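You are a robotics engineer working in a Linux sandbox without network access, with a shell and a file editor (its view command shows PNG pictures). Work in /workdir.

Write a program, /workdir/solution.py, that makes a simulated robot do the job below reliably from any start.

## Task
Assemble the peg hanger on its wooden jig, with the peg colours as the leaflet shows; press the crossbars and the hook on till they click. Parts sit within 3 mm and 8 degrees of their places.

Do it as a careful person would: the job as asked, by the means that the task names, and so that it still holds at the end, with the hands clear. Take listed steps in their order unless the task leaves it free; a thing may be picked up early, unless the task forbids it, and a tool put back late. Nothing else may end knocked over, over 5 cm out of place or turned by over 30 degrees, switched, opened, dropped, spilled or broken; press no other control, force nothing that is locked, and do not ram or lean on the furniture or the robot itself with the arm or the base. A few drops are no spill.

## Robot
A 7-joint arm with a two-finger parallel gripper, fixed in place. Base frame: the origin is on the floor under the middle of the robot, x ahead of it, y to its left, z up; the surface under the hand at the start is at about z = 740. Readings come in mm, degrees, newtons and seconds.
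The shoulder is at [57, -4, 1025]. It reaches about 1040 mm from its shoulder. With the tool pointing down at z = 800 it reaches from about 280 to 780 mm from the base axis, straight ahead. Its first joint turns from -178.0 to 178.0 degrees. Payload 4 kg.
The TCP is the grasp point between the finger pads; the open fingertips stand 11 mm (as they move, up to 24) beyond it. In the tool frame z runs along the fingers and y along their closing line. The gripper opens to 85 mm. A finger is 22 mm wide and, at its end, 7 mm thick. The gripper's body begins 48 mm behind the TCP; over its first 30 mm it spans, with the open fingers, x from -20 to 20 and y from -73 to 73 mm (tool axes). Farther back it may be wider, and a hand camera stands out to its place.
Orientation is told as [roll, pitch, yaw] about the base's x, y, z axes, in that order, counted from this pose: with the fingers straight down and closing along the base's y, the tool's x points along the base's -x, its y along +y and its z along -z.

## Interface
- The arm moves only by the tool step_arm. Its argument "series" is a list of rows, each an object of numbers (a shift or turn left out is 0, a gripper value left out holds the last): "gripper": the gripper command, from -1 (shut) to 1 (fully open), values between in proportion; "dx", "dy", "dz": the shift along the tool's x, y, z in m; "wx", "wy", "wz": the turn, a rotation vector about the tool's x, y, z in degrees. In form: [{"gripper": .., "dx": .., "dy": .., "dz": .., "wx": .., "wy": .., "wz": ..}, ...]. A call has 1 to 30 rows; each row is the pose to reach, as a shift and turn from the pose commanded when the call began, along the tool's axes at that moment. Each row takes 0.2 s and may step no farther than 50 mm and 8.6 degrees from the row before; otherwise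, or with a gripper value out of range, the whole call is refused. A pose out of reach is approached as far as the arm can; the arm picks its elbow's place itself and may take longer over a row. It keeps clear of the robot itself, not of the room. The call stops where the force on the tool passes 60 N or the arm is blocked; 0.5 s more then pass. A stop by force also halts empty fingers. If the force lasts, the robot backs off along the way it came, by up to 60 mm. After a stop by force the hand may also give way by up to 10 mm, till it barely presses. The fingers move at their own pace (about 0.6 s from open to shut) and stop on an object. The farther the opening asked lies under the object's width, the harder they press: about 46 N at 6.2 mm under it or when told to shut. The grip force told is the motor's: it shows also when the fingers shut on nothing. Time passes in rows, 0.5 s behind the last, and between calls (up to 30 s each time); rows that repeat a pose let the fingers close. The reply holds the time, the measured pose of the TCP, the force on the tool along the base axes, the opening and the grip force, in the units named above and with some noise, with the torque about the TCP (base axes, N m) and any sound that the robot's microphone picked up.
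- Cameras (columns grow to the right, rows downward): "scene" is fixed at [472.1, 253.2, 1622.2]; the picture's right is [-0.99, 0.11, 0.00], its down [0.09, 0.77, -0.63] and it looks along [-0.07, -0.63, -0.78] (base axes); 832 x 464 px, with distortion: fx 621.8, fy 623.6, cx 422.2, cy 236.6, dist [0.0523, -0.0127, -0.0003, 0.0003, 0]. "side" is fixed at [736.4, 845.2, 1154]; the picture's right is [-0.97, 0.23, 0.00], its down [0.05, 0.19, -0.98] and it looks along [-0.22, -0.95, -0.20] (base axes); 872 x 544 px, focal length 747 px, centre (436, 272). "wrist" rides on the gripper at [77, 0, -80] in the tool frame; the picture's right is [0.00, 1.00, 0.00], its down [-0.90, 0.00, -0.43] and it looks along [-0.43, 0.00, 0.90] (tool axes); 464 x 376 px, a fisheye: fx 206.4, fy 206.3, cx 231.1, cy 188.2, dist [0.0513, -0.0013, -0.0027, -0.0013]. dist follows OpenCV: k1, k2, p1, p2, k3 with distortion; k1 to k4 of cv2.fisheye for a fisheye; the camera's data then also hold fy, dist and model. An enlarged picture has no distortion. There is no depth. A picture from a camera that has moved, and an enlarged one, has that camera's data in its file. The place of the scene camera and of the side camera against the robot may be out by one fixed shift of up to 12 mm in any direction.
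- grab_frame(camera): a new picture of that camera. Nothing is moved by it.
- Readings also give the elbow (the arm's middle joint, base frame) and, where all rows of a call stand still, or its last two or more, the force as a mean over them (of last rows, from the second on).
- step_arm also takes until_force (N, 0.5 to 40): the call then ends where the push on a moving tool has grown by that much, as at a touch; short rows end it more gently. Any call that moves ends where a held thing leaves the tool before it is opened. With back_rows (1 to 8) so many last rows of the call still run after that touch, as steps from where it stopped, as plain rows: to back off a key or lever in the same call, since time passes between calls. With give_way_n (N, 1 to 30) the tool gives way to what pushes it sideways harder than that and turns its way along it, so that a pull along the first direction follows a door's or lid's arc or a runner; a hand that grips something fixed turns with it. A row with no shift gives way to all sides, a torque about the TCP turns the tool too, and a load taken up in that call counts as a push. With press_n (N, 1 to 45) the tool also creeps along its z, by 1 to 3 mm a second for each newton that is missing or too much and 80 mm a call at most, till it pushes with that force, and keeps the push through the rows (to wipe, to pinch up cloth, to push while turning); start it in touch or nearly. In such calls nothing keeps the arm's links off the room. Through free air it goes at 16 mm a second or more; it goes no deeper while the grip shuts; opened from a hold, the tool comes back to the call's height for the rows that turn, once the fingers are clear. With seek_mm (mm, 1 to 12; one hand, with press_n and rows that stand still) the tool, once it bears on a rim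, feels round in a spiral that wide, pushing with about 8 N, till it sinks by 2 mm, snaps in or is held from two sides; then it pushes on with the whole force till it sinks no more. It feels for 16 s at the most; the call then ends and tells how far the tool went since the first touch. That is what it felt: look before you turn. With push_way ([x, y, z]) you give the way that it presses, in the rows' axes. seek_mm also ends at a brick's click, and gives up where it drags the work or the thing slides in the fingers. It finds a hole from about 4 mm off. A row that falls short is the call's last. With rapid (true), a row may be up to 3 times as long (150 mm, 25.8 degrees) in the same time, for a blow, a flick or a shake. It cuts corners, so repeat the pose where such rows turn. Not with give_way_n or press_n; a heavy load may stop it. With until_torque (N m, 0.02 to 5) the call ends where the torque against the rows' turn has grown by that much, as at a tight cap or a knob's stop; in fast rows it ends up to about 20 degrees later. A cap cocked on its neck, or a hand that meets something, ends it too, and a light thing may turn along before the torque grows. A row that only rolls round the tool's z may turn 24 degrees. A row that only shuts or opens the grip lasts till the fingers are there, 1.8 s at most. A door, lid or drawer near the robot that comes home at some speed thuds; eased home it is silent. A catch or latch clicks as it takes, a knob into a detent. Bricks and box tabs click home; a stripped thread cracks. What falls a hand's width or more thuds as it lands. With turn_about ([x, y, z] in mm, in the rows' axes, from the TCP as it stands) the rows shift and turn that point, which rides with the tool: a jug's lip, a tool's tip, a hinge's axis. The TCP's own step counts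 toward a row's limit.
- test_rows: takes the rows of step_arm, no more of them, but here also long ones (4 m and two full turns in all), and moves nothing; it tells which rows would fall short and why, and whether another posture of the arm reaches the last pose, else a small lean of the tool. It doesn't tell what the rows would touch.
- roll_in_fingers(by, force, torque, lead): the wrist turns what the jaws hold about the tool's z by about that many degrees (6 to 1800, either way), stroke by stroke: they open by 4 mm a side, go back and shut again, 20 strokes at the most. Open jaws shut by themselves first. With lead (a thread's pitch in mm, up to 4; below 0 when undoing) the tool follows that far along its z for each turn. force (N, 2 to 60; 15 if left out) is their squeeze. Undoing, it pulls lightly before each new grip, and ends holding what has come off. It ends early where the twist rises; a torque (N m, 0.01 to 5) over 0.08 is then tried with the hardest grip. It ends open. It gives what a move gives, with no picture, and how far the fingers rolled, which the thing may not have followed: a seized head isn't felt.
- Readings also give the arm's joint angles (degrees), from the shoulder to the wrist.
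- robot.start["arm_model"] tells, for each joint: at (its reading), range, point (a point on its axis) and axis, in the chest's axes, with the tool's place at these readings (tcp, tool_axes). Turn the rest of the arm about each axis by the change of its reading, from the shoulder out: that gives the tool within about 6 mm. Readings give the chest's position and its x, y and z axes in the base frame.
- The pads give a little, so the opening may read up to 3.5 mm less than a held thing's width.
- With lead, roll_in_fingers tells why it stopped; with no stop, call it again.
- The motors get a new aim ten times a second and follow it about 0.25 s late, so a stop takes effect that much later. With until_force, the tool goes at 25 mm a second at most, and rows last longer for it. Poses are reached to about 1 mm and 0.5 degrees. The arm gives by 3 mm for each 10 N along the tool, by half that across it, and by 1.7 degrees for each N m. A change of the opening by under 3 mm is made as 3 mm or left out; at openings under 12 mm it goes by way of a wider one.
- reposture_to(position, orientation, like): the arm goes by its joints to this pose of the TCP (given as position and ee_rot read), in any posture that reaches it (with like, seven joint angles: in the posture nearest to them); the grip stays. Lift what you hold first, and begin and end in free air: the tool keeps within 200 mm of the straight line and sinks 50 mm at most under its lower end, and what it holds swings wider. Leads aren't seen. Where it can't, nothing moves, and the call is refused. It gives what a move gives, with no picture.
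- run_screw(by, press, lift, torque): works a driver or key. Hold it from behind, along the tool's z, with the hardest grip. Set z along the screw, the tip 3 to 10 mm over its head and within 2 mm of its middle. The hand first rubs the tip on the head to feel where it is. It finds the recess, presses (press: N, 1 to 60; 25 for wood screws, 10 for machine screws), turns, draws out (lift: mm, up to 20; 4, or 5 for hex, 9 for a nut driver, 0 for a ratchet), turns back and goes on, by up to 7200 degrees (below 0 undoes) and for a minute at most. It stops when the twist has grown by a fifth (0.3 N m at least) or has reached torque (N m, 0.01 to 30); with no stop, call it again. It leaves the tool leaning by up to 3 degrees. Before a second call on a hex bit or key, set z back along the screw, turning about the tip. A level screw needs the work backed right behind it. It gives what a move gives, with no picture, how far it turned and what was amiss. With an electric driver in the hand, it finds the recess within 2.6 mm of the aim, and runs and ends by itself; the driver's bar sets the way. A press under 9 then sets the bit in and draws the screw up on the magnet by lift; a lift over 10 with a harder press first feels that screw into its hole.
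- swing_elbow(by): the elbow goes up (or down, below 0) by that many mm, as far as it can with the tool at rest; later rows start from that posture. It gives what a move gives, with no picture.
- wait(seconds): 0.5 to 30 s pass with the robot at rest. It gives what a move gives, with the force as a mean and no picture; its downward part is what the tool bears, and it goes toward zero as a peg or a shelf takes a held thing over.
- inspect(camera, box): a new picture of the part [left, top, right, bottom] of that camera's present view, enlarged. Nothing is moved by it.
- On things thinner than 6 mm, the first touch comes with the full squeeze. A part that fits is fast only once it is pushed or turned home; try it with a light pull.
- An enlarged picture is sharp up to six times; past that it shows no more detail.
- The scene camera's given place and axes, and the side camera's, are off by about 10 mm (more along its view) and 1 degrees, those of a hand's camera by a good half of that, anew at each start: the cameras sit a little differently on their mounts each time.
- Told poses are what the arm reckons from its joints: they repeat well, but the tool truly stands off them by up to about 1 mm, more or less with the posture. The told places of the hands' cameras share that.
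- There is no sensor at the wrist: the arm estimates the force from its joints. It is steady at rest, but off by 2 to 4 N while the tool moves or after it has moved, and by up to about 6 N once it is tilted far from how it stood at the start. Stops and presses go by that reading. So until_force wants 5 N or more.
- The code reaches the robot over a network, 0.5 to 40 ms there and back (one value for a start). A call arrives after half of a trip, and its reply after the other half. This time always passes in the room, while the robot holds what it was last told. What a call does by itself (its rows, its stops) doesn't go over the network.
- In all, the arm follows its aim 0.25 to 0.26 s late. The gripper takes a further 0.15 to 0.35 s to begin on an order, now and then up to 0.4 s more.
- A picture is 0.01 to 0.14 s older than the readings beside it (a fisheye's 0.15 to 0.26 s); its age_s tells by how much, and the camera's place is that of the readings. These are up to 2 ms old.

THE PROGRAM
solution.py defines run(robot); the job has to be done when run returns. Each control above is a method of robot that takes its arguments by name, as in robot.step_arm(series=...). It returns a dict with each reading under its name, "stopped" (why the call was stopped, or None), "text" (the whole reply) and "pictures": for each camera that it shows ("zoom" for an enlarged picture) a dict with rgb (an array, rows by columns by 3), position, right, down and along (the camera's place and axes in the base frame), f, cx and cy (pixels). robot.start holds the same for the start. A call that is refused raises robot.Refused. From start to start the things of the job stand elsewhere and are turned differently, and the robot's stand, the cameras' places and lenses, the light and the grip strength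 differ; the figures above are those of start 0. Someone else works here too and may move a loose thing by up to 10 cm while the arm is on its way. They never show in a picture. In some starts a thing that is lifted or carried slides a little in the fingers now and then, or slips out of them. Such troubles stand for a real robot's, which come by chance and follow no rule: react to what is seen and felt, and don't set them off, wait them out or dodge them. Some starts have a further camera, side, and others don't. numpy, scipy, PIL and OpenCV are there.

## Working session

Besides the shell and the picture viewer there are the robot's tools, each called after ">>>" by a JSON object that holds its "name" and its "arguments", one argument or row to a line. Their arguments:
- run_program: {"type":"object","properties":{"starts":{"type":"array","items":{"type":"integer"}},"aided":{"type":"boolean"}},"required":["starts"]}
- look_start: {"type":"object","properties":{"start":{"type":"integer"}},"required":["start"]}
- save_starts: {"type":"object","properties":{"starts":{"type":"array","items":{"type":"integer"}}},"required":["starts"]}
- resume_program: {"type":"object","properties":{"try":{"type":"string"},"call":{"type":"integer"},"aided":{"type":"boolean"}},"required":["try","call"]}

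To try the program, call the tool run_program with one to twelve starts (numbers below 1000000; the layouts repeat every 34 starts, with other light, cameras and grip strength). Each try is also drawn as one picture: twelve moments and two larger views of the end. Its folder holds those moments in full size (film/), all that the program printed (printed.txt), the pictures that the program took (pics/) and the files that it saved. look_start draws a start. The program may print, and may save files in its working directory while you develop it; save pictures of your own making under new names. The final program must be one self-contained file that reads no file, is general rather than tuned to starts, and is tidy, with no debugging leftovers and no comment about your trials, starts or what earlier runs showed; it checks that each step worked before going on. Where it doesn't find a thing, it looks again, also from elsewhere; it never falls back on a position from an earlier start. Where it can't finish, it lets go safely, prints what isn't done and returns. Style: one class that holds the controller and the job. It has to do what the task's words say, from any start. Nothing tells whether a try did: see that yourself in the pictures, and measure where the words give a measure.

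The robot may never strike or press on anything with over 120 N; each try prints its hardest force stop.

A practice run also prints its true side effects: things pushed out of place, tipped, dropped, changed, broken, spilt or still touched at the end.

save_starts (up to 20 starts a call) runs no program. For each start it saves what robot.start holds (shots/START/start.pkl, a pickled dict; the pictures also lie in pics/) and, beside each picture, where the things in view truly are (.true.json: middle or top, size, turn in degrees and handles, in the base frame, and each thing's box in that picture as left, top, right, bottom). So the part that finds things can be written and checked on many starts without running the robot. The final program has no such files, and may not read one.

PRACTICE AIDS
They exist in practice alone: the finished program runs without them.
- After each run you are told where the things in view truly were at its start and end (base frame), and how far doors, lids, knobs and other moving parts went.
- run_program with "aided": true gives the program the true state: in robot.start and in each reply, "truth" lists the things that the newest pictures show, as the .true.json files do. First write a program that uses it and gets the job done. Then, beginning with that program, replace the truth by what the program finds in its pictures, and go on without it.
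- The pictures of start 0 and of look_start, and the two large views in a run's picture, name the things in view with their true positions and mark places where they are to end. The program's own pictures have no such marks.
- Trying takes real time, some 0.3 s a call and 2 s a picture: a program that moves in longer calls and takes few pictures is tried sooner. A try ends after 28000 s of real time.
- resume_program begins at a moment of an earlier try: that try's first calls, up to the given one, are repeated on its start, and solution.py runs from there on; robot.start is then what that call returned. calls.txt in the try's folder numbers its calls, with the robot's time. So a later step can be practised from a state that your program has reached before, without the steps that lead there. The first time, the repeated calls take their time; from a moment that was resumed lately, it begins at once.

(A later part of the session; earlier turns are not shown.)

```bash
cd /workdir; cat src/d_survey.py src/e_plan.py
```

```text
    # ------------------------------------------------------------------------------ surveying

    def look_from(self, eye, heading, lean, points=None):
        """Takes the camera to a place and looks at the points, or else at all that lies below."""
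        for less in range(0, 30, 5):
            tool = pose(turn=Z * heading) @ TOOL_DOWN @ pose(turn=Y * (lean - less))
            tool[:3, 3] = eye - apply(tool, MOUNT[:3, 3])
            if self.posture(tool).bend > 28 and self.posture(tool).twist < 100:
                break
        tool, walls = self.drawn_in(tool), self.fixtures.get("walls", NO_BOXES)
        while gap(moved(tool, self.body(85)), walls) < 20:
            tool = pose(10 * unit((Y * 100 - tool[:3, 3]) * (1, 1, 0))) @ tool
        self.travel(tool, 85)
        if points is None:
            points = (self.tool @ MOUNT)[:3, 3] * (1, 1, 0) + grid((-190, 190), (-190, 190), [0])
        return self.look(points)

    def spot_jig(self, view, area):
        """Moves the frame to the jig if the view shows it."""
        self.screen([view], NO_BOXES)
        volume = self.evidence([view], "wood", area)
        score, m = self.best_match(JIG, volume, area, self.turns_of(JIG))
        if score < 0.5:
            return False
        m[2, 3] = 0
        if (apply(inv(self.origin), self.shoulder) - m[:3, 3]) @ m[:3, 1] < 0:
            m = m @ pose(turn=Z * 180)
        self.move_frame(m)
        return True

    def balance_white(self, view):
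        """Takes the colour cast out of later pictures; the brightest thing in view is paper."""
        pixels = view.rgb.reshape(-1, 3)
        pixels = pixels[pixels.max(1) < 250]
        level = pixels.min(1)
        white = np.median(pixels[level >= np.percentile(level, 92)], axis=0)
        self.balance = np.clip(white.mean() / white, 0.8, 1.25).astype(np.float32)

    def move_frame(self, m):
        self.origin, self.tool, self.aim = self.origin @ m, inv(m) @ self.tool, inv(m) @ self.aim

    def find_jig(self):
        """Finds the jig, makes it the frame of all poses and calibrates the hand camera on it."""
        around = space((-300, -950, 8), (950, 950, 8), (5, 5, 5))
        ahead = [pose((400, 0, 330), Z * 180) @ TOOL_DOWN]
        for bearing in (None, -45, 0, 45, -90, 90):
            if bearing is None:
                view = self.view_of(self.robot.start["pictures"]["scene"], on_hand=False)
            else:
                tool = pose(turn=Z * bearing) @ ahead[0] @ pose(turn=Y * 25)
                self.straighten(tool)
                view = self.look(apply(tool, grid((-300, 100), (-350, 350), [350])))
            if self.spot_jig(view, around):
                break
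        else:
            raise Trouble("the jig is not to be seen")
        self.fixtures["leaflet"] = boxes([block(300, (-20, 0), (0, 320))], pose(Y * -70, X * 30))
        if self.awkward() or not self.reaches(self.tool):
            self.straighten(HOME)
        view = self.look_from((0, 60, 380), 90, 15, grid((-200, 200), (-140, 140), [0]))
        if not self.spot_jig(view, space((-250, -200, 8), (250, 200, 8), (2.5, 2.5, 5))):
            raise Trouble("the jig is not where it seemed to be")
        self.fixtures["jig"] = JIG_BOXES
        self.balance_white(view)
        views = [self.look_from(eye, heading, lean, JIG.points) for eye, heading, lean in (
            ((0, 10, 310), 90, 15), ((-15, 20, 240), 0, 25), ((-95, 20, 225), 0, -12),
            ((0, -30, 235), 90, 0), ((95, 20, 225), 180, -12), ((15, 20, 240), 180, 25))]
        m, support = self.fit(JIG, np.eye(4), views, (10, 10, 8, 0.01, 0.01, 3), NO_BOXES, 16,
                              calibrate=True)
        if support < 0.55:
            raise Trouble("the jig cannot be measured")
        self.move_frame(m)

    def overview(self, shift=(0, 0, 0)):
        """Pictures that together show the whole table."""
        return [self.look_from(np.add(eye, shift), 90, 25) for eye in (
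            (330, 60, 330), (380, -130, 330), (200, -70, 330), (130, 70, 330), (-40, -70, 330),
            (-110, 70, 330), (-200, -120, 330), (-310, -140, 330), (-300, 60, 330))]

    def find_table(self, views):
        """Measures the table top; walls stand along its far side and its right end."""
        area = space((-520, -400, 0), (640, 260, 0), (4, 4, 4))
        top = self.evidence(views, "brown", area)[0] > 0.5
        columns, rows = (np.flatnonzero(top.mean(axis) > 0.16) for axis in (0, 1))
        if min(len(columns), len(rows)) < 60:
            raise Trouble("the table cannot be made out")
        self.table = apply(area.origin, [(4 * columns[k], 4 * rows[k], 0) for k in (0, -1)])[:, :2]
        x, y = self.table[0]
        self.fixtures["walls"] = boxes([block((x - 100, x), 1500, (0, 900)),
                                        block(1500, (y - 100, y), (0, 900))])

    def find_leaflet(self, views):
        area = space((-420, -260, 4), (420, -40, 4), (3, 3, 4))
        turns = [(pose(turn=Z * yaw) @ LEAFLET.rests[0], 0) for yaw in range(-20, 21)]
        score, m = self.best_match(LEAFLET, self.evidence(views, "white", area), area, turns)
        if score < 0.4:
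            raise Trouble("the leaflet is not to be seen")
        m[2, 3] = 0
        self.leaflet = self.fit(LEAFLET, m, views, (10, 6, 0.01, 1, 0.01, 2), JIG_BOXES, 12)[0]
        stand = self.leaflet @ pose(turn=X * -30)
        self.fixtures["leaflet"] = np.vstack([
            boxes([block(212, (-30, 1), (0, 308))], self.leaflet),
            boxes([block(212, (-190, -30), (0, 40)), block(212, (-190, -90), (0, 150))], stand)])

    def read_leaflet(self):
        """The peg colours of the leaflet's view from above, by crossbar and by hole."""
        places = list(itertools.product(BAR_PLACES, PEG_PLACES))
        marks = apply(self.leaflet, [PANEL_MIDDLE + PANEL_SCALE * np.array([x, 0, -y])
                                     for x, y in places])
        for shift in ((0, 0, 0), (60, 20, 20), (-60, 20, 20)):
            view = self.look_from(marks.mean(0) + (0, 90, 200) + shift, 90, 35, marks)
            maps = [cv2.blur(self.coloured(view, colour), (5, 5)) for colour in PEGS]
            to_camera, readings = inv(self.camera_of(view)), []
            for offset in grid(range(-12, 13), [0], range(-8, 9)):
                spots = self.pixels(view, apply(to_camera, marks + self.leaflet[:3, :3] @ offset))
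                columns, rows = np.clip(spots, 0, np.array(maps[0].shape[::-1]) - 1).astype(int).T
                readings.append(np.array([image[rows, columns] for image in maps]))
            reading = max(readings, key=lambda shares: shares.max(0).sum())
            if reading.max(0).min() > 0.3 and (np.bincount(reading.argmax(0)) == 4).all():
                return dict(zip(places, (list(PEGS.values())[k] for k in reading.argmax(0))))
        raise Trouble("the leaflet cannot be read")

    def find_rack(self, views):
        area = space((*self.table[0], 70), (*self.table[1], 70))
        self.screen(views, self.fixtures["leaflet"])
        volume = self.evidence(views, "pegs", area)
        turns = [(pose(turn=Z * yaw), 0) for yaw in range(-90, 90, 2)]
        score, m = self.best_match(RACK, volume, area, turns)
        if score < 0.5:
            raise Trouble("the rack is not to be seen")
        self.rack = self.fit(RACK, m, views, RESTING, JIG_BOXES)[0]
        self.fixtures["rack"] = moved(self.rack, RACK_BOXES)

    def missing(self, kind):
        return PARTS[kind.name][1] - sum(thing.kind is kind for thing in self.things)

    def floor_under(self, point):
        plates = [(JIG_BOXES[6], 8), (self.fixtures["rack"][0], 6)]
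        return max([0] + [height for box, height in plates
                          if (abs(box[2:4] @ (point - box[0])) < box[1, :2]).all()])

    def identify(self, kind, guess, views):
        """Measures a thing from a rough pose; gives it with the support that the views lend it."""
        screens = self.obstacles()
        m, support = max((self.fit(kind, guess @ variant, views, LOOSE, screens)
                          for variant in kind.variants), key=lambda result: result[1])
        flat = rested(kind, m, self.floor_under(apply(m, kind.middle)))
        if norm(apply(flat, kind.points) - apply(m, kind.points), axis=1).max() < 5:
            flat, flat_support = self.fit(kind, flat, views, RESTING, screens, 3)
            if flat_support > 0.7 * support:
                return Thing(kind, flat, RESTING), support
        return Thing(kind, m, LOOSE), support

    def search(self, kind, volume, area, views):
        """Adds the things of a kind that the evidence shows."""
        def erase(thing):
            for box in corners(boxes(thing.kind.solids, thing.pose, 5)):
                cells = apply(inv(area.origin), box)[:, :2] / area.step[:2]
                cv2.fillConvexPoly(left, cv2.convexHull(np.rint(cells).astype(np.int32)), 0)

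        left = np.ones(volume.shape[1:], np.float32)
        for _ in range(self.missing(kind) + 4):
            for leans in ((0,), (0, -8, 8, -16, 16, -26, 26, -40, 40, -60, 60)):
                score, m = self.best_match(kind, volume * left, area, self.turns_of(kind, leans))
                if score > 0.75:
                    break
            if score < 0.3:
                return
            thing, support = self.identify(kind, m, views)
            erase(thing)
            if support > 0.35:
                self.things.append(thing)
            if not self.missing(kind):
                return

    def find_parts(self, views):
        """Finds all parts that are neither seated nor in the hand."""
        self.things = [thing for thing in self.things if thing.seated or thing is self.held]
        for socket in SOCKETS:
            m = self.rack @ pose(socket)
            head = space(apply(m, (-3, -3, 64)), apply(m, (-3, -3, 64)) + (6, 6, 0))
            share, peg = max(((self.evidence(views, colour, head).mean(), peg)
                              for colour, peg in PEGS.items()), key=lambda result: result[0])
            if share > 0.55 and self.missing(peg):
                self.things.append(Thing(peg, m, RESTING))
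        area = space((*self.table[0], 3), (*self.table[1] + (170, 50), 111))
        for kind, _ in PARTS.values():
            if self.missing(kind):
                self.screen(views, self.obstacles())
                self.search(kind, self.evidence(views, kind.colour, area), area, views)

    def survey(self):
        """Looks over the whole table, from other places too if something is not found."""
        for shift in ((0, 0, 0), (45, 35, -30), (-50, -30, -15)):
            views = self.overview(shift)
            self.screen(views, NO_BOXES)
            try:
                if self.rack is None:
                    self.find_table(views)
                self.find_leaflet(views)
                if self.rack is None:
                    self.find_rack(views)
            except Trouble as trouble:
                print(trouble)
                continue
            self.find_parts(views)
            if not any(self.missing(kind) for kind, _ in PARTS.values()):
                return
        if self.rack is None:
            raise Trouble("the workplace cannot be made out")

    # ------------------------------------------------------------------------------ planning

    def strain(self, tool, opening, obstacles, own):
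        """What speaks against bringing the hand to a pose; infinite where it cannot be done."""
        way = [tool, backed(tool, HOVER), raised(tool, 45)]
        if slant(tool[:3, 2], -Z) > 61 or not all(self.reaches(m) for m in way):
            return np.inf
        fingers = finger_boxes(opening)
        hand = np.vstack([fingers, grown(HAND_BOXES, 4)])
        if corners(moved(tool, hand))[..., 2].min() < 0.2 or gap(moved(tool, fingers), own, 1) < 0.5:
            return np.inf
        rooms = []
        for m in way + [backed(tool, d) for d in (4, 15, 35)] + [raised(tool, 20)]:
            rooms.append(gap(moved(m, hand), obstacles, 5))
            if rooms[-1] < 0.2:
                return np.inf
        arm = self.posture(tool)
        return (5 * (5 - min(rooms[1:])) + 0.3 * max(0, arm.span - 695)
                + 0.2 * max(0, abs(arm.roll) - 125) + 0.5 * max(0, 40 - arm.bend))

    def grips(self, thing, m, twists):
        """The grips that can be had on the thing at m, the best first."""
        kind, obstacles, grips = thing.kind, self.obstacles(thing), []
        for site, side, tilt, (skew, lean) in itertools.product(kind.sites, (1, -1), TILTS, twists):
            slope = abs(m[2, :3] @ site.across)
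            if slope > (0.35 if twists is SQUARE else 0.72) or abs(tilt) > site.most_tilt \
                    or (abs(lean) > 4 and site.width not in range(12, 17)):
                continue
            grip = SimpleNamespace(site=site, side=side, tilt=tilt, skew=skew, lean=lean)
            grip.opening = min(85, site.opening + 0.4 * abs(skew) - 3 * (twists is TWISTED))
            tool = gripping(m, grip)
            grip.cost = (site.cost + 0.5 * abs(tilt) + abs(skew) + 2 * abs(lean) + 50 * slope
                         + self.strain(tool, grip.opening, obstacles, moved(m, kind.boxes)))
            if grip.cost < np.inf:
                grip.hold = held_by(tool, m, site)
                grips.append(grip)
        return sorted(grips, key=lambda grip: grip.cost)

    def plans(self, thing, grips, targets):
        """For each target that can be had, the best of the grips to take the thing there."""
        obstacles = self.obstacles(thing)
        plans = []
        for target, handicap in targets:
            best = SimpleNamespace(cost=np.inf)
            for grip in grips:
                if grip.cost + handicap >= best.cost:
                    break
                cost = grip.cost + handicap + self.strain(
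                    target @ inv(grip.hold), grip.site.width + RELEASE, obstacles, NO_BOXES)
                if cost < best.cost:
                    best = SimpleNamespace(**{**vars(grip), "cost": cost, "target": target})
            plans += [best] * bool(best.cost < np.inf)
        return sorted(plans, key=lambda plan: plan.cost)

    def stopovers(self, thing, rest):
        """Poses in free places of the table, each with a handicap for the lack of room."""
        kind = thing.kind
        obstacles = np.vstack([self.obstacles(thing), grown(HANGER, 10)])
        low, high = self.table[0] + 40, self.table[1] - 40
        spots = []
        for x, y in itertools.product(*(np.arange(b, a, -20) for a, b in zip(low, high))):
            room = gap(boxes([block(1, 1, (0, 150))], pose((x, y, 0))), obstacles, 110)
            span = self.posture(pose((x, y, 60)) @ TOOL_DOWN).span
            risk = (110 - room) + max(0, span - 580) + 2 * max(0, y - high[1] + 60)
            spots.append((0.2 * risk, x, y))
        chosen, targets = [], []
        for handicap, x, y in sorted(spots):
            if len(targets) > 36 or any(np.hypot(x - a, y - b) < 70 for a, b in chosen):
                continue
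            chosen.append((x, y))
            for yaw in range(0, 360, 30):
                m = rested(kind, pose((x, y, 0), Z * yaw) @ rest @ pose(-kind.middle), 0)
                points = apply(m, kind.points)[:, :2]
                if (points > low - 30).all() and (points < high + 30).all() \
                        and gap(moved(m, kind.boxes), obstacles) > 14:
                    targets.append((m, handicap))
        return targets

    def direct(self, thing, m, seats):
        """The ways to take the thing from m straight to a seat, with the hand nearly upright."""
        return [plan for plan in self.plans(thing, self.grips(thing, m, SQUARE), seats)
                if slant(plan.target[:3, 2], m[:3, 2]) < 30]

    def detour(self, thing, grips, seats, rests):
        """A move to a free place of the table from which the thing can go on to its seat."""
        for number, rest in enumerate(rests):
            for plan in self.plans(thing, grips, self.stopovers(thing, rest))[:8]:
                if self.direct(thing, plan.target, seats) or self.detour(
                        thing, self.grips(thing, plan.target, SQUARE), seats, rests[:min(number, 1)]):
                    return plan
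        return None
```

```bash
cd /workdir; cat src/f_handle.py src/z_end.py; cat dev/debug.py dev/ed.py dev/m_full.py dev/build.py
```

```text
    # ------------------------------------------------------------------------------ handling

    def measure(self, thing, spread, reach=5.0, view=None, guess=None):
        """The thing's pose as seen from where the hand is now."""
        guess = thing.pose if guess is None else guess
        view = view or self.look(apply(guess, thing.kind.points))
        screens = np.vstack([self.obstacles(thing), moved(self.tool, self.body(self.opening))])
        m, support = self.fit(thing.kind, guess, [view], spread, screens, reach)
        if support < 0.4:
            raise Trouble(f"the {thing.kind.name} is not where it should be")
        return m

    def check_hold(self):
        name = self.held.kind.name
        if self.opening < 1.8:
            self.held = None
            raise Trouble(f"the {name} is not in the fingers")
        if not -4.5 < self.opening - self.held_width < 3:
            raise Trouble(f"the {name} is askew in the fingers")

    def measure_grip(self, spread=IN_FINGERS, also=np.zeros((0, 3))):
        """Looks how the held thing sits in the fingers now; the view also takes in other points."""
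        self.check_hold()
        kind, expected = self.held.kind, self.tool @ self.grip
        view = self.look(np.vstack([apply(expected, kind.points), also]), 12)
        view.opening -= 2
        if kind.slides:  # A held peg's head is in deep shade and its tip is pale with gloss.
            darkness = np.interp(view.rgb.min(2), (30, 65, 140, 200), (0.65, 0.3, 0.3, 0))
            view.maps[kind.colour] = np.float32(np.maximum(self.coloured(view, kind.colour), darkness))
        axes = frame(self.tool[:3, 3], self.tool[:3, 1], -Z)
        m, support = self.fit(kind, expected, [view], spread, NO_BOXES, 5, axes)
        if support < 0.55:
            slides = [self.tool @ spun(Z * 20, Y * turn) @ pose(X * shift) @ self.grip
                      for shift in (0, -9, 9, -18, 18) for turn in (0, -10, 10, -22, 22, -35, 35)]
            m, support = max([(m, support + 0.2)] + [
                self.fit(kind, slid, [view], SLID, NO_BOXES, 8, axes) for slid in slides],
                key=lambda result: result[1])
        if support < 0.5:
            raise Trouble(f"the {kind.name} cannot be made out in the fingers")
        self.grip = inv(self.tool) @ m
        return view

    def pick(self, thing, plan):
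        kind, site = thing.kind, plan.site
        self.travel(backed(gripping(thing.pose, plan), HOVER), plan.opening)
        thing.pose = self.measure(thing, thing.spread)
        tool = gripping(thing.pose, plan)
        floors = np.vstack([self.obstacles(thing), boxes([block(900, 900, (-10, 0))])])
        touches = gap(moved(backed(tool, -1.2), finger_boxes(site.width + 1)), floors, 1) < 0
        self.settle(backed(tool, HOVER - 10), 1.2)
        met = self.feel((backed(tool, 10), 5), (backed(tool, -4 * touches), 2))
        short = (inv(self.tool) @ tool)[2, 3]
        if short > 2.5:
            raise Trouble(f"the fingers met something near the {kind.name}")
        if met or touches:
            lift = max(0, short + 0.5 + tip_reach(site.width) - tip_reach(plan.opening))
            self.settle(backed(tool, lift), 1.0)
        self.set_fingers(0)
        if not -4.5 < self.opening - site.width < 3:
            self.set_fingers(max(plan.opening, self.opening + RELEASE))
            raise Trouble(f"the fingers have missed the {kind.name}")
        self.held, self.held_width = thing, site.width
        self.grip = held_by(self.tool, thing.pose, site)
        self.move(self.line(self.aim, raised(self.aim, 40), 10))
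        self.check_hold()

    def let_go(self):
        """Opens the fingers a little and backs away from the held thing."""
        self.held.pose, self.held = self.tool @ self.grip, None
        self.set_fingers(max(self.opening, self.held_width) + RELEASE)
        near, far = backed(self.tool, 12), backed(self.tool, HOVER)
        self.move(self.line(self.aim, near, 6) + self.line(near, far, 20))

    def lower(self, target, height):
        """Lowers the held thing from that height till it rests on the table, and lets go."""
        thing = self.held
        self.feel((raised(target, height) @ inv(self.grip), 4),
                  (raised(target, -3.5) @ inv(self.grip), 1.5))
        self.step(self.line(self.aim, raised(self.tool, -0.3), 20) * 2)
        self.let_go()
        thing.pose, thing.spread = rested(thing.kind, thing.pose, 0), RESTING

    def set_down(self, target):
        self.travel(raised(target, 30) @ inv(self.grip))
        self.measure_grip()
        self.settle(raised(target, 15) @ inv(self.grip), 1.2)
        self.lower(target, 5)

    def press(self, most):
        """Pushes down harder and harder till a click is heard or that force is reached."""
        for _ in range(14):
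            if self.clicked or self.push - self.idle_push > most:
                break
            if self.step([raised(self.aim, -1.5)] + [raised(self.aim, -3)] * 2):
                break
        self.step(self.line(self.aim, raised(self.tool, -1.5), 8))

    def press_home(self, kind, seat):
        """Presses a thing home with the fingertips, one on each side of its middle."""
        place = seat @ pose(Z * kind.shoulder)
        tools = [backed(frame(place[:3, 3], side * place[:3, 1], -Z), tip_reach(kind.straddle))
                 for side in (1, -1)]
        tool = min(tools, key=lambda m: abs(self.posture(m).roll))
        self.travel(backed(tool, HOVER), kind.straddle)
        self.settle(backed(tool, HOVER - 5), 1.2)
        self.feel((backed(tool, 15), 5), (backed(tool, -3 * kind.clicks), 2))
        if kind.clicks:
            self.press(48)
        self.move(self.line(self.aim, backed(tool, HOVER), 20))

    def gauge(self, seat):
        """Touches the crossbar with the held peg, over a post, to learn how low its tip hangs.

        Gives a view of the tip and of the crossbar's end.
        """
        side = np.sign(seat[1, 3])
        spot = raised(pose(Y * (side * POST - seat[1, 3])) @ seat, PEG_SHANK)
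        self.travel(raised(spot, 16) @ inv(self.grip))
        self.measure_grip()
        self.settle(raised(spot, 9) @ inv(self.grip))
        if not self.feel((raised(spot, -12) @ inv(self.grip), 1.5)):
            raise Trouble("the peg does not touch the crossbar")
        peg = self.tool @ self.grip
        ray = peg[:3, 3] - (self.tool @ self.mount)[:3, 3]
        self.grip = inv(self.tool) @ pose(ray * (spot[2, 3] - peg[2, 3]) / ray[2]) @ peg
        self.move(self.line(self.aim, raised(spot, 5) @ inv(self.grip), 8))
        return self.measure_grip(GAUGED, [spot[:3, 3] + Y * side * (BAR_REACH - POST)])

    def aim_at(self, step, seat):
        """Measures the held thing and what it is to go on; gives the seat as it really stands."""
        base, view = step.on.thing, None
        if step.kind.slides:
            view = self.gauge(seat)
        else:
            self.travel(raised(seat, step.kind.entry + 16) @ inv(self.grip))
            self.measure_grip()
        return self.measure(base, IN_JIG, 3, view) @ inv(base.pose) @ seat

    def lies_level(self, bar):
        view = self.look(apply(bar.pose, bar.kind.points))
        screens = np.vstack([self.obstacles(bar), moved(self.tool, self.body(self.opening))])
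        m, support = self.fit(bar.kind, bar.pose, [view], (0.4, 0.4, 1, 3, 0.1, 0.2), screens, 3)
        return support > 0.4 and slant(m[:3, 2]) < 1.2

    def insert(self, step, seat):
        """Brings the held thing into its seat, aiming anew each time that it meets a rim.

        A push on the rim of an outer hole would tip the hanger over long before it is felt,
        so there the crossbar is looked at as soon as the peg's tip is in.
        """
        kind = step.kind

        def tool(target, height):
            return raised(target, height) @ inv(self.grip)

        for miss in ((0, 0), (0, 0), (1, 0), (-1, 0), (0, 1), (0, -1)):
            target = pose((*miss, 0)) @ self.aim_at(step, seat)
            self.settle(tool(target, kind.entry + 4), 1.0)
            self.clicked = False
            met = self.feel((tool(target, kind.entry - 2.5), 1.2))
            if not met and (abs(seat[1, 3]) < POST or self.lies_level(step.on.thing)):
                self.feel((tool(target, 5), 3), (tool(target, 2 if kind.slides else -2.5), 1.5))
                self.check_hold()
                if (self.tool @ self.grip)[2, 3] - target[2, 3] < kind.slack:
                    return target
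            self.move(self.line(self.aim, tool(target, kind.entry + 16), 3))
        raise Trouble(f"the {kind.name} does not go into its seat")

    def put_away(self):
        """Lays the held thing down in a free place, without relying on how it is held."""
        thing, obstacles = self.held, self.obstacles()

        def cost(option):
            tool = option[0] @ inv(self.grip)
            return (min(self.strain(tool, self.opening + RELEASE, obstacles, NO_BOXES), 200)
                    + 4 * slant(tool[:3, 2], -Z) + 1000 * (not self.reaches(tool)) + option[1])

        target = min((option for rest in thing.kind.rests
                      for option in self.stopovers(thing, rest)), key=cost)[0]
        self.travel(raised(target, 50) @ inv(self.grip))
        self.lower(target, 5)

    # ------------------------------------------------------------------------------ the job

    def steps(self, colours):
        """The leaflet's steps: the kind of part, its seat and the step that it builds on."""
        def step(kind, seat, on):
            return SimpleNamespace(kind=kind, seat=seat, on=on, thing=None, done=False, tries=0)

        jig = SimpleNamespace(thing=Thing(JIG, np.eye(4), RESTING), done=True)
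        spine = step(SPINE, pose(Z * CRADLE_FLOOR), jig)
        level = CRADLE_FLOOR + SPINE_HEIGHT
        bars = {x: step(CROSSBAR, pose((x, 0, level), Z * 90), spine) for x in BAR_PLACES}
        pegs = [step(kind, pose((x, y, level + BAR_HEIGHT - PEG_SHANK)), bars[x])
                for (x, y), kind in sorted(colours.items(), key=lambda item: (
                    list(PEGS).index(item[1].colour), abs(item[0][1])))]
        return [spine, *bars.values(), *pegs, step(HOOK, pose(Z * (level + BAR_HEIGHT)), spine)]

    @staticmethod
    def seats(step):
        return [(step.seat @ turn, 0) for turn in step.kind.likes]

    def move_aside(self, thing, seats):
        for twists in (SQUARE, TWISTED):
            grips = self.grips(thing, thing.pose, twists)
            plan = self.detour(thing, grips, seats, thing.kind.rests)
            if plan:
                self.pick(thing, plan)
                return self.set_down(plan.target)
        raise Trouble(f"there is no way to take the {thing.kind.name}")

    def bring(self, step):
        """Fetches a part, by way of the table if it lies the wrong way, and puts it in its seat."""
        kind, seats = step.kind, self.seats(step)
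        for _ in range(4):
            loose = [thing for thing in self.things if thing.kind is kind and not thing.seated]
            if not loose:
                raise Trouble(f"no {kind.name} is to be found")
            ways = [(plan, thing) for thing in loose
                    for plan in self.direct(thing, thing.pose, seats)]
            if ways:
                break
            self.move_aside(loose[0], seats)
        else:
            raise Trouble(f"the {kind.name} cannot be turned the right way")
        plan, thing = min(ways, key=lambda way: way[0].cost + 2 * room_to_hanger(way[1]))
        self.pick(thing, plan)
        step.place = self.insert(step, plan.target)
        if not kind.slides:
            self.press(28 if kind.clicks else 0)
        self.let_go()
        thing.pose, thing.seated, step.thing = plan.target, True, thing

    def do(self, step):
        """Carries out a step and makes sure that its part is home."""
        kind, self.clicked = step.kind, False
        if step.thing is None:
            self.bring(step)
        else:
            self.press_home(kind, step.place)
        for last in (False, True):
            m = self.measure(step.thing, SEATED, guess=step.place)
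            step.done = distance(m, step.place) < 2.5 and (self.clicked or not kind.clicks)
            if step.done:
                return
            if not last:
                self.press_home(kind, step.place)
        raise Trouble(f"the {kind.name} is not home")

    def review(self, steps):
        """Looks at the hanger from several sides and strikes out what is not in its seat."""
        placed = [step for step in steps if step.thing]
        if not placed:
            return
        points = np.vstack([apply(step.thing.pose, step.kind.points) for step in placed])
        views = [self.look_from(eye, heading, lean, points) for eye, heading, lean in (
            ((-70, 30, 345), 0, 15), ((0, 20, 345), 90, 20), ((70, 30, 345), 180, 15))]
        for step in placed:
            thing = step.thing
            m, support = self.fit(step.kind, thing.pose, views, LOOSE, self.obstacles(thing), 3)
            off = norm(apply(m, step.kind.middle) - apply(thing.pose, step.kind.middle))
            if support < 0.3 or off > 2.8 or norm(turn_of(inv(m) @ thing.pose)) > 7:
                print(f"a {step.kind.name} is out of its seat")
                thing.seated, step.thing, step.done = False, None, False

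    def free_hand(self):
        """Gets the hand out of touch, and empty."""
        self.move(self.line(self.aim, self.drawn_in(raised(self.tool, 60)), 10))
        if self.held and self.opening > 1.8:
            self.put_away()
        self.held = None

    def work(self, steps):
        """Does what is still to do; small parts that the hanger would cover are first moved."""
        for step in steps:
            for thing in self.things:
                if thing.kind is step.kind and thing.kind.small and step.tries < 2 \
                        and not (step.thing or thing.seated) and room_to_hanger(thing) < 25:
                    step.tries += 1
                    self.move_aside(thing, self.seats(step))
        for step in steps:
            if step.on.done and not step.done and step.tries < TRIES:
                step.tries += 1
                self.do(step)

    def assemble(self):
        self.find_jig()
        self.survey()
        steps = self.steps(self.read_leaflet())
        for setbacks in range(SETBACKS):
            try:
                if setbacks:
                    self.free_hand()
                    self.review(steps)
                    self.survey()
                self.work(steps)
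                self.review(steps)
            except (Trouble, self.robot.Refused) as trouble:
                print(trouble)
                continue
            if all(step.done or step.tries >= TRIES or not step.on.done for step in steps):
                break
        return [step.kind.name for step in steps if not step.done]

    def run(self):
        try:
            left = self.assemble()
        except (Trouble, self.robot.Refused) as trouble:
            left = [f"the whole hanger ({trouble})"]
        if not left:
            print("The hanger is assembled.")
            return
        print("Not done:", ", ".join(left))
        try:
            self.free_hand()
        except (Trouble, self.robot.Refused) as trouble:
            print(trouble)
            self.set_fingers(self.opening + RELEASE)


def run(robot):
    Assembler(robot).run()


# ================================================================ development only
import sys, pickle, time, os, traceback
np.set_printoptions(suppress=True, linewidth=200, precision=2, formatter={'float_kind': lambda v: f'{v:.1f}'.replace('.0', '').replace('-0 ', '0 '), 'int_kind': str})
class Rec:
    def __init__(s, r):
        s.r, s.start, s.Refused, s.f, s.n, s.np = r, r.start, r.Refused, open('rec.pkl', 'wb'), 0, 0
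        if 'wrist' not in r.start.get('pictures', {}): s.start = dict(r.start, pictures=r.grab_frame(camera='wrist')['pictures'])
        s.save('start', {}, s.start)
    def save(s, name, kw, o):
        o = dict(o)
        if 'pictures' in o: o['pictures'] = {k: dict(p, rgb=cv2.imencode('.png', p['rgb'])[1]) for k, p in o['pictures'].items()}
        pickle.dump((name, kw, o), s.f); s.f.flush()
    def __getattr__(s, name):
        def call(**kw):
            o = getattr(s.r, name)(**kw); s.n += 1; s.save(name, kw, o); return o
        return call
def fmt(m): return f'{np.round(m[:3,3],1)}{np.round(turn_of(m),1)}'
def tfmt(m): return f'{np.round(m[:3,3],1)} psi {angle(Y,m[:3,1],Z):.0f} lean {slant(m[:3,2],-Z):.0f}'
class Dev(Assembler):
    nfit = 0; save_fits = True
    def log(s, *a): print(f'#{s.robot.n}', *a, file=LOG, flush=True)
    def step(s, poses, opening=None, **o):
        r = super().step(poses, opening, **o); t = s.text
        extra = [l for l in t.split('\n') if l.split(':')[0] not in ('clock','position','ee_rot','wrist_force','wrist_torque','opening','finger_force','joint angles','elbow','chest position','chest axes','mean force',"joints allow a turn about the tool's z of")]
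        s.log(f' step{len(poses)}', ('' if opening is None else f'g{opening:.0f}') + ('uf' if o else ''), tfmt(s.tool), 'err', np.round(s.tool[:3,3]-poses[-1][:3,3],1), round(norm(turn_of(inv(s.tool)@poses[-1])),1), 'F', np.round(s.last['wrist_force']).astype(int), 'op', s.opening, (r or '')[:45], extra or '')
        return r
    def pick(s, thing, plan):
        s.log('PICK', thing.kind.name, fmt(thing.pose), 'site', plan.site.at.round(), 'w', plan.site.width, 'side', plan.side, 'tilt', plan.tilt, plan.skew, plan.lean, 'cost', round(plan.cost), '->', fmt(plan.target)); super().pick(thing, plan)
    def insert(s, step, seat):
        s.log('INSERT', step.kind.name); t = super().insert(step, seat); s.log('  in at', fmt(inv(t) @ s.tool @ s.grip)); return t
    def press_home(s, *a): s.log('PRESS_HOME'); super().press_home(*a)
    def straighten(s, *a): s.log('STRAIGHTEN', np.round(s.joints)); super().straighten(*a)
    def review(s, *a): s.log('REVIEW'); super().review(*a)
    def set_down(s, *a): s.log('SET_DOWN'); super().set_down(*a)
    def survey(s, *a):
        s.log('SURVEY'); super().survey(*a)
        if not os.path.exists('world.pkl'): pickle.dump((s.table, s.leaflet, s.rack, s.fixtures, [(t.kind.name, t.pose) for t in s.things], s.origin, s.mount, s.shoulder), open('world.pkl', 'wb'))
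        for t in s.things:
            if not t.seated and ('peg' not in t.kind.name or abs(t.pose[2,2]) < 0.99): s.log('  found', t.kind.name, fmt(t.pose))
    def note(s, reply):
        s.text = reply['text']; s.last = reply; return super().note(reply)
    def fit(s, kind, guess, views, spread, screens, reach=5.0, axes=np.eye(4), calibrate=False):
        m, sup = super().fit(kind, guess, views, spread, screens, reach, axes, calibrate)
        s.nfit += 1
        if spread is SLID: return m, sup
        if len(views) == 1:
            v = views[0]
            with open('fits.pkl', 'ab') as f: pickle.dump((s.nfit, kind.name, guess, dict(vars(v), maps={}, rgb=cv2.imencode('.png', (v.rgb / s.balance).round().astype(np.uint8))[1]), s.balance, spread, screens, reach, axes, s.mount), f)
        s.log(f' fit{s.nfit} {kind.name} v{len(views)} sup {sup:.2f}', fmt(inv(axes) @ m), 'd', np.round(apply(inv(axes) @ m, kind.middle) - apply(inv(axes) @ guess, kind.middle), 1), np.round(turn_of(inv(axes) @ m @ inv(guess) @ axes), 1))
        if s.save_fits and len(views) <= 2:
            v = views[-1]; im = v.rgb[:, :, ::-1].clip(0, 255).astype(np.uint8).copy(); p, sp, n = s.outline(kind, m, v, screens)
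            if len(sp):
                o, g = s.edges(v, kind.colour, sp, n, 3)
                for (x, y), gg in zip(sp, g & (abs(o) < 1.5)): cv2.circle(im, (int(round(x)), int(round(y))), 0 if gg else 1, (0, 255, 0) if gg else (255, 0, 255), -1)
            cv2.imwrite(f'{OUT}fit{s.nfit}.jpg', im)
        return m, sup
OUT = ''
_print = print
def print(*a, **k):
    _print(*a, **k)
    if not k: _print('PRINT', *a, file=LOG, flush=True)
def run(robot):
    global LOG
    LOG = open('log.txt', 'w'); job = Dev(Rec(robot)); t = time.process_time()
    try: MAIN(job)
    except Exception: print(' < '.join(f'{f.name}:{f.lineno}' for f in traceback.extract_tb(sys.exc_info()[2])[:1:-1]), repr(sys.exc_info()[1]))
    print('calls', job.robot.n, 'cpu', round(time.process_time() - t), 'clock', job.last['clock'])
def sub(path, old, new):
    path=path if '/' in path else __import__('glob').glob(f'src/{path}_*.py')[0]
    s=open(path).read(); assert s.count(old)==1,(path,old,s.count(old)); open(path,'w').write(s.replace(old,new))
def between(path, a, b, new):
    path=path if '/' in path else __import__('glob').glob(f'src/{path}_*.py')[0]
    s=open(path).read(); i=s.index(a); j=s.index(b,i) if b else len(s); open(path,'w').write(s[:i]+new+s[j:])
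def MAIN(job):
    global SETBACKS
    SETBACKS=6
    job.run()
import sys,glob
src=''.join(open(f).read() for f in sorted(glob.glob('src/*.py')))
mode=sys.argv[1] if len(sys.argv)>1 else 'dev'
if mode!='final':
    src+=open('dev/debug.py').read()
    src+=open(sys.argv[2]).read() if len(sys.argv)>2 else 'def MAIN(job): job.run()\n'
compile(src,'solution.py','exec'); open('solution.py','w').write(src); print(len(src.split('\n')),'lines')
import ast,builtins,re
tree=ast.parse(src); names=set(dir(builtins))
for n in ast.walk(tree):
    if isinstance(n,ast.Name) and isinstance(n.ctx,ast.Store): names.add(n.id)
    elif isinstance(n,(ast.FunctionDef,ast.ClassDef)): names.add(n.name)
    elif isinstance(n,ast.arg): names.add(n.arg)
    elif isinstance(n,ast.alias): names.add((n.asname or n.name).split('.')[0])
    elif isinstance(n,ast.ExceptHandler): names.add(n.name)
print('unknown names',{n.id for n in ast.walk(tree) if isinstance(n,ast.Name)}-names)
attrs={n.attr for n in ast.walk(tree) if isinstance(n,ast.Attribute) and isinstance(n.value,ast.Name) and n.value.id=='self'}
have={n.attr for n in ast.walk(tree) if isinstance(n,ast.Attribute) and isinstance(n.ctx,ast.Store)}|names
print('unknown attrs',attrs-have)
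```

```bash
cd /workdir; cat dev/off.py dev/ev.py dev/sheet.py dev/t_one.py dev/t_refit.py; ls runs; ls runs/021_start55 | head -30; du -sh runs; df -h . | tail -1
```

```text
import sys,pickle,glob,time,json,os
exec(compile(''.join(open(f).read() for f in sorted(glob.glob('src/*.py'))),'src','exec'))
np.set_printoptions(suppress=True,linewidth=200,precision=2)
sys.path.insert(0,'dev'); from geo import tile
def job_of(run):
    s=int(run.split('start')[1])%34
    j=Assembler(SimpleNamespace(start=pickle.load(open(f'shots/{s}/start.pkl','rb'))))
    j.origin,j.mount,j.shoulder,V,j.tool=pickle.load(open(f'{run}/survey.pkl','rb'))
    for v in V: v.rgb=v.rgb.astype(np.float32)
    j.fixtures['jig']=JIG_BOXES
    return j,V
def overlay(j,kind,m,v,screens=NO_BOXES,im=None):
    if im is None: im=v.rgb[:,:,::-1].clip(0,255).astype(np.uint8).copy()
    p,s,n=j.outline(kind,m,v,screens)
    if len(s):
        o,g=j.edges(v,kind.colour,s,n,3)
        for (x,y),gg in zip(s,g&(abs(o)<1.5)): cv2.circle(im,(int(round(x)),int(round(y))),0 if gg else 1,(0,255,0) if gg else (255,0,255),-1)
    return im
def records(run):
    out=[]
    with open(f'{run}/rec.pkl','rb') as f:
        while True:
            try: out.append(pickle.load(f))
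            except EOFError: return out
def toolpose(t):
    m=pose(t['position']); m[:3,:3]=Rotation.from_euler('xyz',t['ee_rot'],degrees=True).as_matrix(); return m@TOOL_DOWN
def fits_of(run):
    out={}
    with open(glob.glob(f'runs/{run}*')[0]+'/fits.pkl','rb') as f:
        while True:
            try: n,name,guess,v,bal,spread,screens,reach,axes,mount=pickle.load(f)
            except EOFError: return out
            v=SimpleNamespace(**v); v.rgb=cv2.imdecode(v.rgb,1)*bal
            out[n]=SimpleNamespace(name=name,guess=guess,view=v,spread=spread,screens=screens,reach=reach,axes=axes,mount=mount)
def blank():
    return Assembler(SimpleNamespace(start=pickle.load(open('shots/0/start.pkl','rb'))))
import sys,glob,re
for r in sorted(glob.glob(f'runs/{sys.argv[1]}*')):
    L=open(r+'/log.txt').read().split('\n'); print('==',r); last=''
    for k,l in enumerate(L):
        if ' PICK ' in l: last=l
        if 'PRINT' in l and 'calls' not in l and 'assembled' not in l:
            print('  ',k,last[:110],'\n      ',next((x for x in L[k::-1] if ' step' in x),'')[:95],'\n      ',l[:120])
        elif 'STRAIGHTEN' in l or ('found' in l and k>60 and ('peg' in l or len(sys.argv)>2)): print('  ',k,l[:110])
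import cv2,sys,numpy as np
def sheet(files,h=420,w=1500,out='v/a.png'):
    rows=[[]]
    for f in files:
        im=cv2.imread(f); s=min(h/im.shape[0],w/2/im.shape[1]*1.0); im=cv2.resize(im,None,fx=s,fy=s,interpolation=cv2.INTER_AREA if s<1 else cv2.INTER_CUBIC)
        cv2.putText(im,f.split('/')[-1][:-4],(3,14),0,0.5,(0,255,255),1); im=np.pad(im,((0,h-im.shape[0]),(0,2),(0,0)))
        if sum(i.shape[1] for i in rows[-1])+im.shape[1]>w: rows.append([])
        rows[-1].append(im)
    rows=[np.hstack(r) for r in rows]; W=max(r.shape[1] for r in rows)
    cv2.imwrite(out,np.vstack([np.pad(r,((0,2),(0,W-r.shape[1]),(0,0))) for r in rows]))
if __name__=='__main__':
    import glob
    h=int(sys.argv[1]); run=glob.glob(f'runs/{sys.argv[2]}*')[0]
    sheet([f'{run}/fit{a}.jpg' if a.isdigit() else f'{run}/{a}' for a in sys.argv[3:]],h)
exec(open('dev/off.py').read())
KINDS={k.name:k for k in [JIG,RACK,LEAFLET]+[p[0] for p in PARTS.values()]}
j=blank(); F=fits_of(sys.argv[1]); ims=[]
for n in map(int,sys.argv[3:]):
    f=F[n]; j.mount=f.mount; k=KINDS[f.name]
    m,s=j.fit(k,f.guess,[f.view],f.spread,f.screens,f.reach,f.axes); print(n,f.name,round(s,2),(inv(f.axes)@m)[:3,3],turn_of(inv(f.axes)@m),f.view.rgb.shape,round(f.view.f))
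    z=float(sys.argv[2]); p,sp,nn=j.outline(k,m,f.view,f.screens); o,g=j.edges(f.view,k.colour,sp,nn,4)
    im=cv2.resize((255*(f.view.rgb[:,:,::-1].clip(0,255)/255)**0.7).astype(np.uint8),None,fx=z,fy=z,interpolation=cv2.INTER_CUBIC)
    for a,b,gg in zip(sp,sp+nn*o[:,None],g):
        cv2.circle(im,tuple(np.rint((a+.5)*z-.5).astype(int)),1,(0,0,255),-1)
        if gg: cv2.circle(im,tuple(np.rint((b+.5)*z-.5).astype(int)),1,(0,255,0),-1)
    lo=np.maximum((sp.min(0)-15)*z,0).astype(int); hi=((sp.max(0)+15)*z).astype(int); ims.append(im[lo[1]:hi[1],lo[0]:hi[0]])
W=max(i.shape[1] for i in ims); H=max(i.shape[0] for i in ims)
cv2.imwrite('v/a.png',np.vstack([np.pad(i,((0,2),(0,W-i.shape[1]),(0,0))) for i in ims]) if W>H else np.hstack([np.pad(i,((0,H-i.shape[0]),(0,2),(0,0))) for i in ims]))
exec(open('dev/off.py').read())
KINDS={k.name:k for k in [JIG,RACK,LEAFLET]+[p[0] for p in PARTS.values()]}
import re
j=blank()
for run in sys.argv[2:]:
    F=fits_of(run); log=open(glob.glob(f'runs/{run}*')[0]+'/log.txt').read()
    for n,f in F.items():
        if sys.argv[1] not in f.name: continue
        j.mount=f.mount; k=KINDS[f.name]
        m,s=j.fit(k,f.guess,[f.view],f.spread,f.screens,f.reach,f.axes)
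        old=re.search(rf'fit{n} .*? sup (\S+) \[(.*?)\]',log); d=(inv(f.axes)@m)[:3,3]-np.array(old[2].split(),float)
        print(f'{n}:{old[1]}>{s:.2f}({d[0]:.1f},{d[1]:.1f},{d[2]:.1f})',end=' ')
    print()
003_start0
004_start0
005_start0
006_start0
007_start2
007_start4
007_start8
008_start10
008_start12
008_start16
008_start17
008_start20
008_start29
008_start3
009_start0
009_start20
009_start3
010_start20
011_start3
012_start0
012_start16
012_start25
012_start27
013_start0
014_start0
015_start0
016_start0
017_start0
018_start0
019_start0
020_start0
020_start3
021_start36
021_start38
021_start42
021_start44
021_start55
021_start61
calls.txt
film
film.png
fit110.jpg
fit111.jpg
fit147.jpg
fit16.jpg
fit17.jpg
fit18.jpg
fit19.jpg
fit20.jpg
fit21.jpg
fit22.jpg
fit23.jpg
fit24.jpg
fit25.jpg
fit26.jpg
fit27.jpg
fit28.jpg
fit29.jpg
fit30.jpg
fit31.jpg
fit32.jpg
fit33.jpg
fit34.jpg
fit35.jpg
fit36.jpg
fit37.jpg
fit51.jpg
fit52.jpg
1.5G	runs
/dev/vda        252G  3.1G   79G   4% /
```

View /workdir/runs/021_start42/film.png

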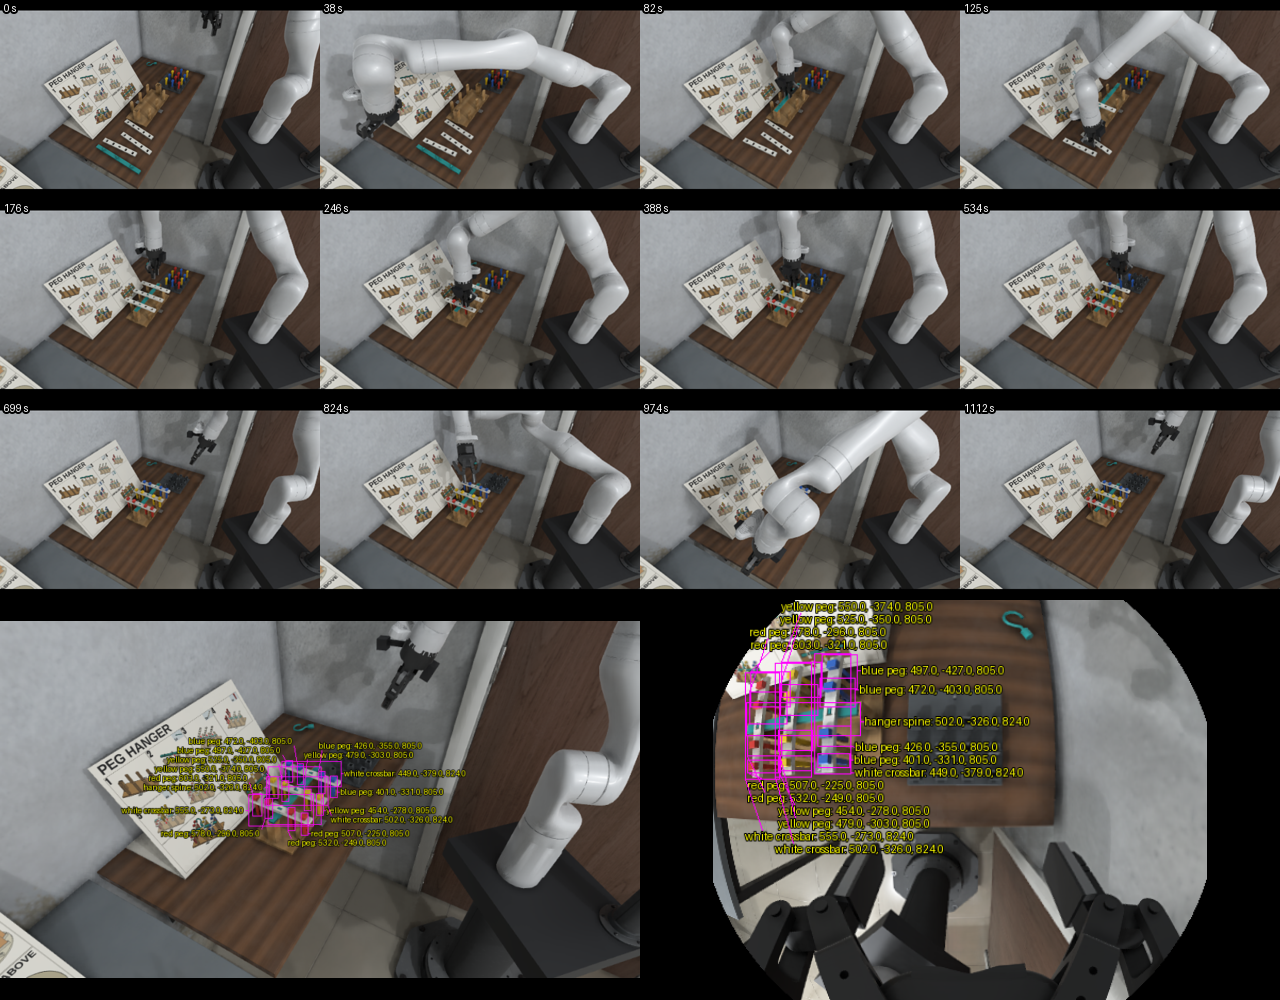

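```bash
cd /workdir; cat dev/t_rims.py; cat dev/t_drop.py; python dev/ev.py 021_start55 | cut -c1-150 | head -40
```

```text
exec(open('dev/off.py').read())
j=blank(); rows={}
for run in ('019_start0','021_start36','021_start42','021_start55'):
    for n,f in fits_of(run).items():
        if f.name!='crossbar' or tuple(f.spread)!=IN_JIG: continue
        j.mount=f.mount; rims=CROSSBAR.rims; CROSSBAR.rims=rims[:0]
        m,s=j.fit(CROSSBAR,f.guess,[f.view],f.spread,f.screens,f.reach,f.axes); CROSSBAR.rims=rims
        cam=j.camera_of(f.view); T=inv(cam)@m; out=[]
        r=apply(T,rims).reshape(10,6,2,3)
        for k in range(10):
            sp=j.pixels(f.view,r[k]); a=sp[:,0]; w=sp[:,1]-a; sc=norm(w,axis=1).mean()
            if not ((a>8)&(a<np.array(f.view.rgb.shape[1::-1])-8)).all(): continue
            o,g=j.edges(f.view,'white',a,w/norm(w,axis=1,keepdims=True),int(2*sc))
            if g.sum()>3 and k>1: out.append(f'{np.diff(norm(r[k,0],axis=1))[0]:.2f}:{np.median(o[g])/sc:.1f}')
        print(run[4:],n,f'{s:.2f}',*out)
exec(open('dev/off.py').read())
def desc(p): return 'NONE' if not p else f"at{p.site.at.round()} w{p.site.width} d{p.site.depth} s{p.side} t{p.tilt} k{p.skew} l{p.lean} c{p.cost:.0f} -> {p.target[:3,3].round()} z{p.target[:3,2].round(1)}"
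def world(r):
    W=pickle.load(open(f'{r}/world.pkl','rb'))
    if len(W)==5: j,V=job_of(r)
    else: j=blank(); j.origin,j.mount,j.shoulder=W[5:]
    j.table,j.leaflet,j.rack,j.fixtures,T=W[:5]
    j.things=[Thing(PARTS[n][0],m,RESTING) for n,m in T]
    return j,j.steps({(x,y):k for x,k in zip(BAR_PLACES,PEGS.values()) for y in PEG_PLACES})
def chain(j,x,seats,verbose=True):
    out=[]
    for _ in range(4):
        ps=j.direct(x,x.pose,seats)
        if ps: out.append('direct '+desc(ps[0])); return True,out
        for tw in (SQUARE,TWISTED):
            g=j.grips(x,x.pose,tw); p=j.detour(x,g,seats,x.kind.rests)
            if p: break
        out.append(f'detour({len(g)}) '+desc(p))
        if not p: return False,out
        x.pose=p.target
    return False,out
def seat_upto(j,steps,n):
    for st in steps[:n]:
        x=next(x for x in j.things if x.kind is st.kind and not x.seated); x.pose=st.seat; x.seated=True
if __name__=='__main__':
    j,steps=world('runs/012_start27'); h=next(x for x in j.things if x.kind is HOOK); print(h.pose.round(2), j.leaflet[:3,3])
    t=time.time(); print(*chain(j,h,j.seats(steps[-1]))[1],round(time.time()-t),sep='\n')
    j,steps=world('runs/012_start0'); seat_upto(j,steps,9); st=steps[9]
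    x=next(x for x in j.things if x.kind is st.kind and not x.seated)
    for m in (pose((-163,33.3,4),(-86.3,20.4,-21.1)),pose((-162.7,32.5,5),(-48.2,77,50.8))):
        x.pose=m; t=time.time(); print(*chain(j,x,j.seats(st))[1],round(time.time()-t),sep='\n')
== runs/021_start55
   161 #129 PICK red peg [-265 49.7 6][-0 0 0] site [0 0 62] w 12 side 1 tilt 0 0 0 cost 1 -> [75 -33 31][0 0 0] 
       #140  step3  [75.2 -49.5 175.7] psi -1 lean 1 err [0.1 0.5 -0.3] 0.6 F [2 0 0] op 12.0   
       PRINT the crossbar is not where it should be
   174 #129 PICK red peg [-265 49.7 6][-0 0 0] site [0 0 62] w 12 side 1 tilt 0 0 0 cost 1 -> [75 -33 31][0 0 0] 
       #152  step20 g85 [16.7 30.4 247.6] psi -180 lean 15 err [0.4 0.4 -0.2] 0.3 F [1 -1 0] op 85.1   
       PRINT a crossbar is out of its seat
   210 #171 PICK crossbar [-75.2 -0.5 79.9][-1.6 1.5 -90.1] site [0 0 4] w 19 side -1 tilt 0 0 0 cost 2 -> [75 0 80][ 
       #179  step7  [75.3 0.7 140.5] psi 90 lean 0 err [0.3 0.5 0.1] 0.2 F [2 0 0] op 18.9   
       PRINT the spine is not where it should be
   222 #171 PICK crossbar [-75.2 -0.5 79.9][-1.6 1.5 -90.1] site [0 0 4] w 19 side -1 tilt 0 0 0 cost 2 -> [75 0 80][ 
       #192  step20 g85 [16.2 29.6 247.4] psi -180 lean 15 err [-0.1 -0.4 -0.4] 0.3 F [1 -1 1] op 84.9 
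       PRINT a spine is out of its seat
   224 #171 PICK crossbar [-75.2 -0.5 79.9][-1.6 1.5 -90.1] site [0 0 4] w 19 side -1 tilt 0 0 0 cost 2 -> [75 0 80][ 
       #192  step20 g85 [16.2 29.6 247.4] psi -180 lean 15 err [-0.1 -0.4 -0.4] 0.3 F [1 -1 1] op 84.9 
       PRINT a crossbar is out of its seat
   226 #171 PICK crossbar [-75.2 -0.5 79.9][-1.6 1.5 -90.1] site [0 0 4] w 19 side -1 tilt 0 0 0 cost 2 -> [75 0 80][ 
       #192  step20 g85 [16.2 29.6 247.4] psi -180 lean 15 err [-0.1 -0.4 -0.4] 0.3 F [1 -1 1] op 84.9 
       PRINT a crossbar is out of its seat
   279 #228 PICK crossbar [211.5 -8.8 10.2][-0.2 0.3 -119.9] site [0 0 4] w 19 side -1 tilt 0 0 0 cost 1 -> [75 0 80] 
       #229  step16 g29 [211.7 -9 106.6] psi 60 lean 0 err [0.2 -0.2 0.6] 0.2 F [2 0 0] op 28.8   
       PRINT the crossbar is not where it should be
   324 #255 PICK crossbar [74.3 -0.1 81][5 5.1 89.9] site [0 0 4] w 19 side 1 tilt 0 0 0 cost 6 -> [75 0 80][0 0 90] 
       #262  step4  [75.2 -0.5 141.4] psi 90 lean 1 err [0.2 -0.2 -0.2] 0.3 F [1 1 -1] op 19.1   
       PRINT the spine is not where it should be
   338 #255 PICK crossbar [74.3 -0.1 81][5 5.1 89.9] site [0 0 4] w 19 side 1 tilt 0 0 0 cost 6 -> [75 0 80][0 0 90] 
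       #277  step20 g85 [16.4 30.3 247.4] psi -180 lean 15 err [0.1 0.3 -0.4] 0.3 F [1 -1 1] op 84.9   
       PRINT a spine is out of its seat
   341 #279 STRAIGHTEN [-90 36 -72 78 21 84 67]
   383 #298 PICK spine [147.5 32.4 41.4][21 1 145.8] site [25 0 5] w 16 side 1 tilt 0 0 0 cost 8 -> [0 0 70][0 0 0] 
       #307  step31  [30.6 -0.5 122.1] psi 0 lean 17 err [0.3 -0.5 0.5] 0.2 F [-1 2 1] op 16.3   
       PRINT the jig is not where it should be
   483 #298 PICK spine [147.5 32.4 41.4][21 1 145.8] site [25 0 5] w 16 side 1 tilt 0 0 0 cost 8 -> [0 0 70][0 0 0] 
       #370  step7 g85 [-310.4 69.8 210.2] psi 90 lean 25 err [-0.2 -0.1 0.3] 0.0 F [1 1 2] op 85.1   
       PRINT no spine is to be found
   484 #298 PICK spine [147.5 32.4 41.4][21 1 145.8] site [25 0 5] w 16 side 1 tilt 0 0 0 cost 8 -> [0 0 70][0 0 0] 
       #370  step7 g85 [-310.4 69.8 210.2] psi 90 lean 25 err [-0.2 -0.1 0.3] 0.0 F [1 1 2] op 85.1   
       PRINT Not done: spine, crossbar, crossbar, crossbar, red peg, red peg, red peg, red peg, yellow peg, yellow peg, yellow 
```

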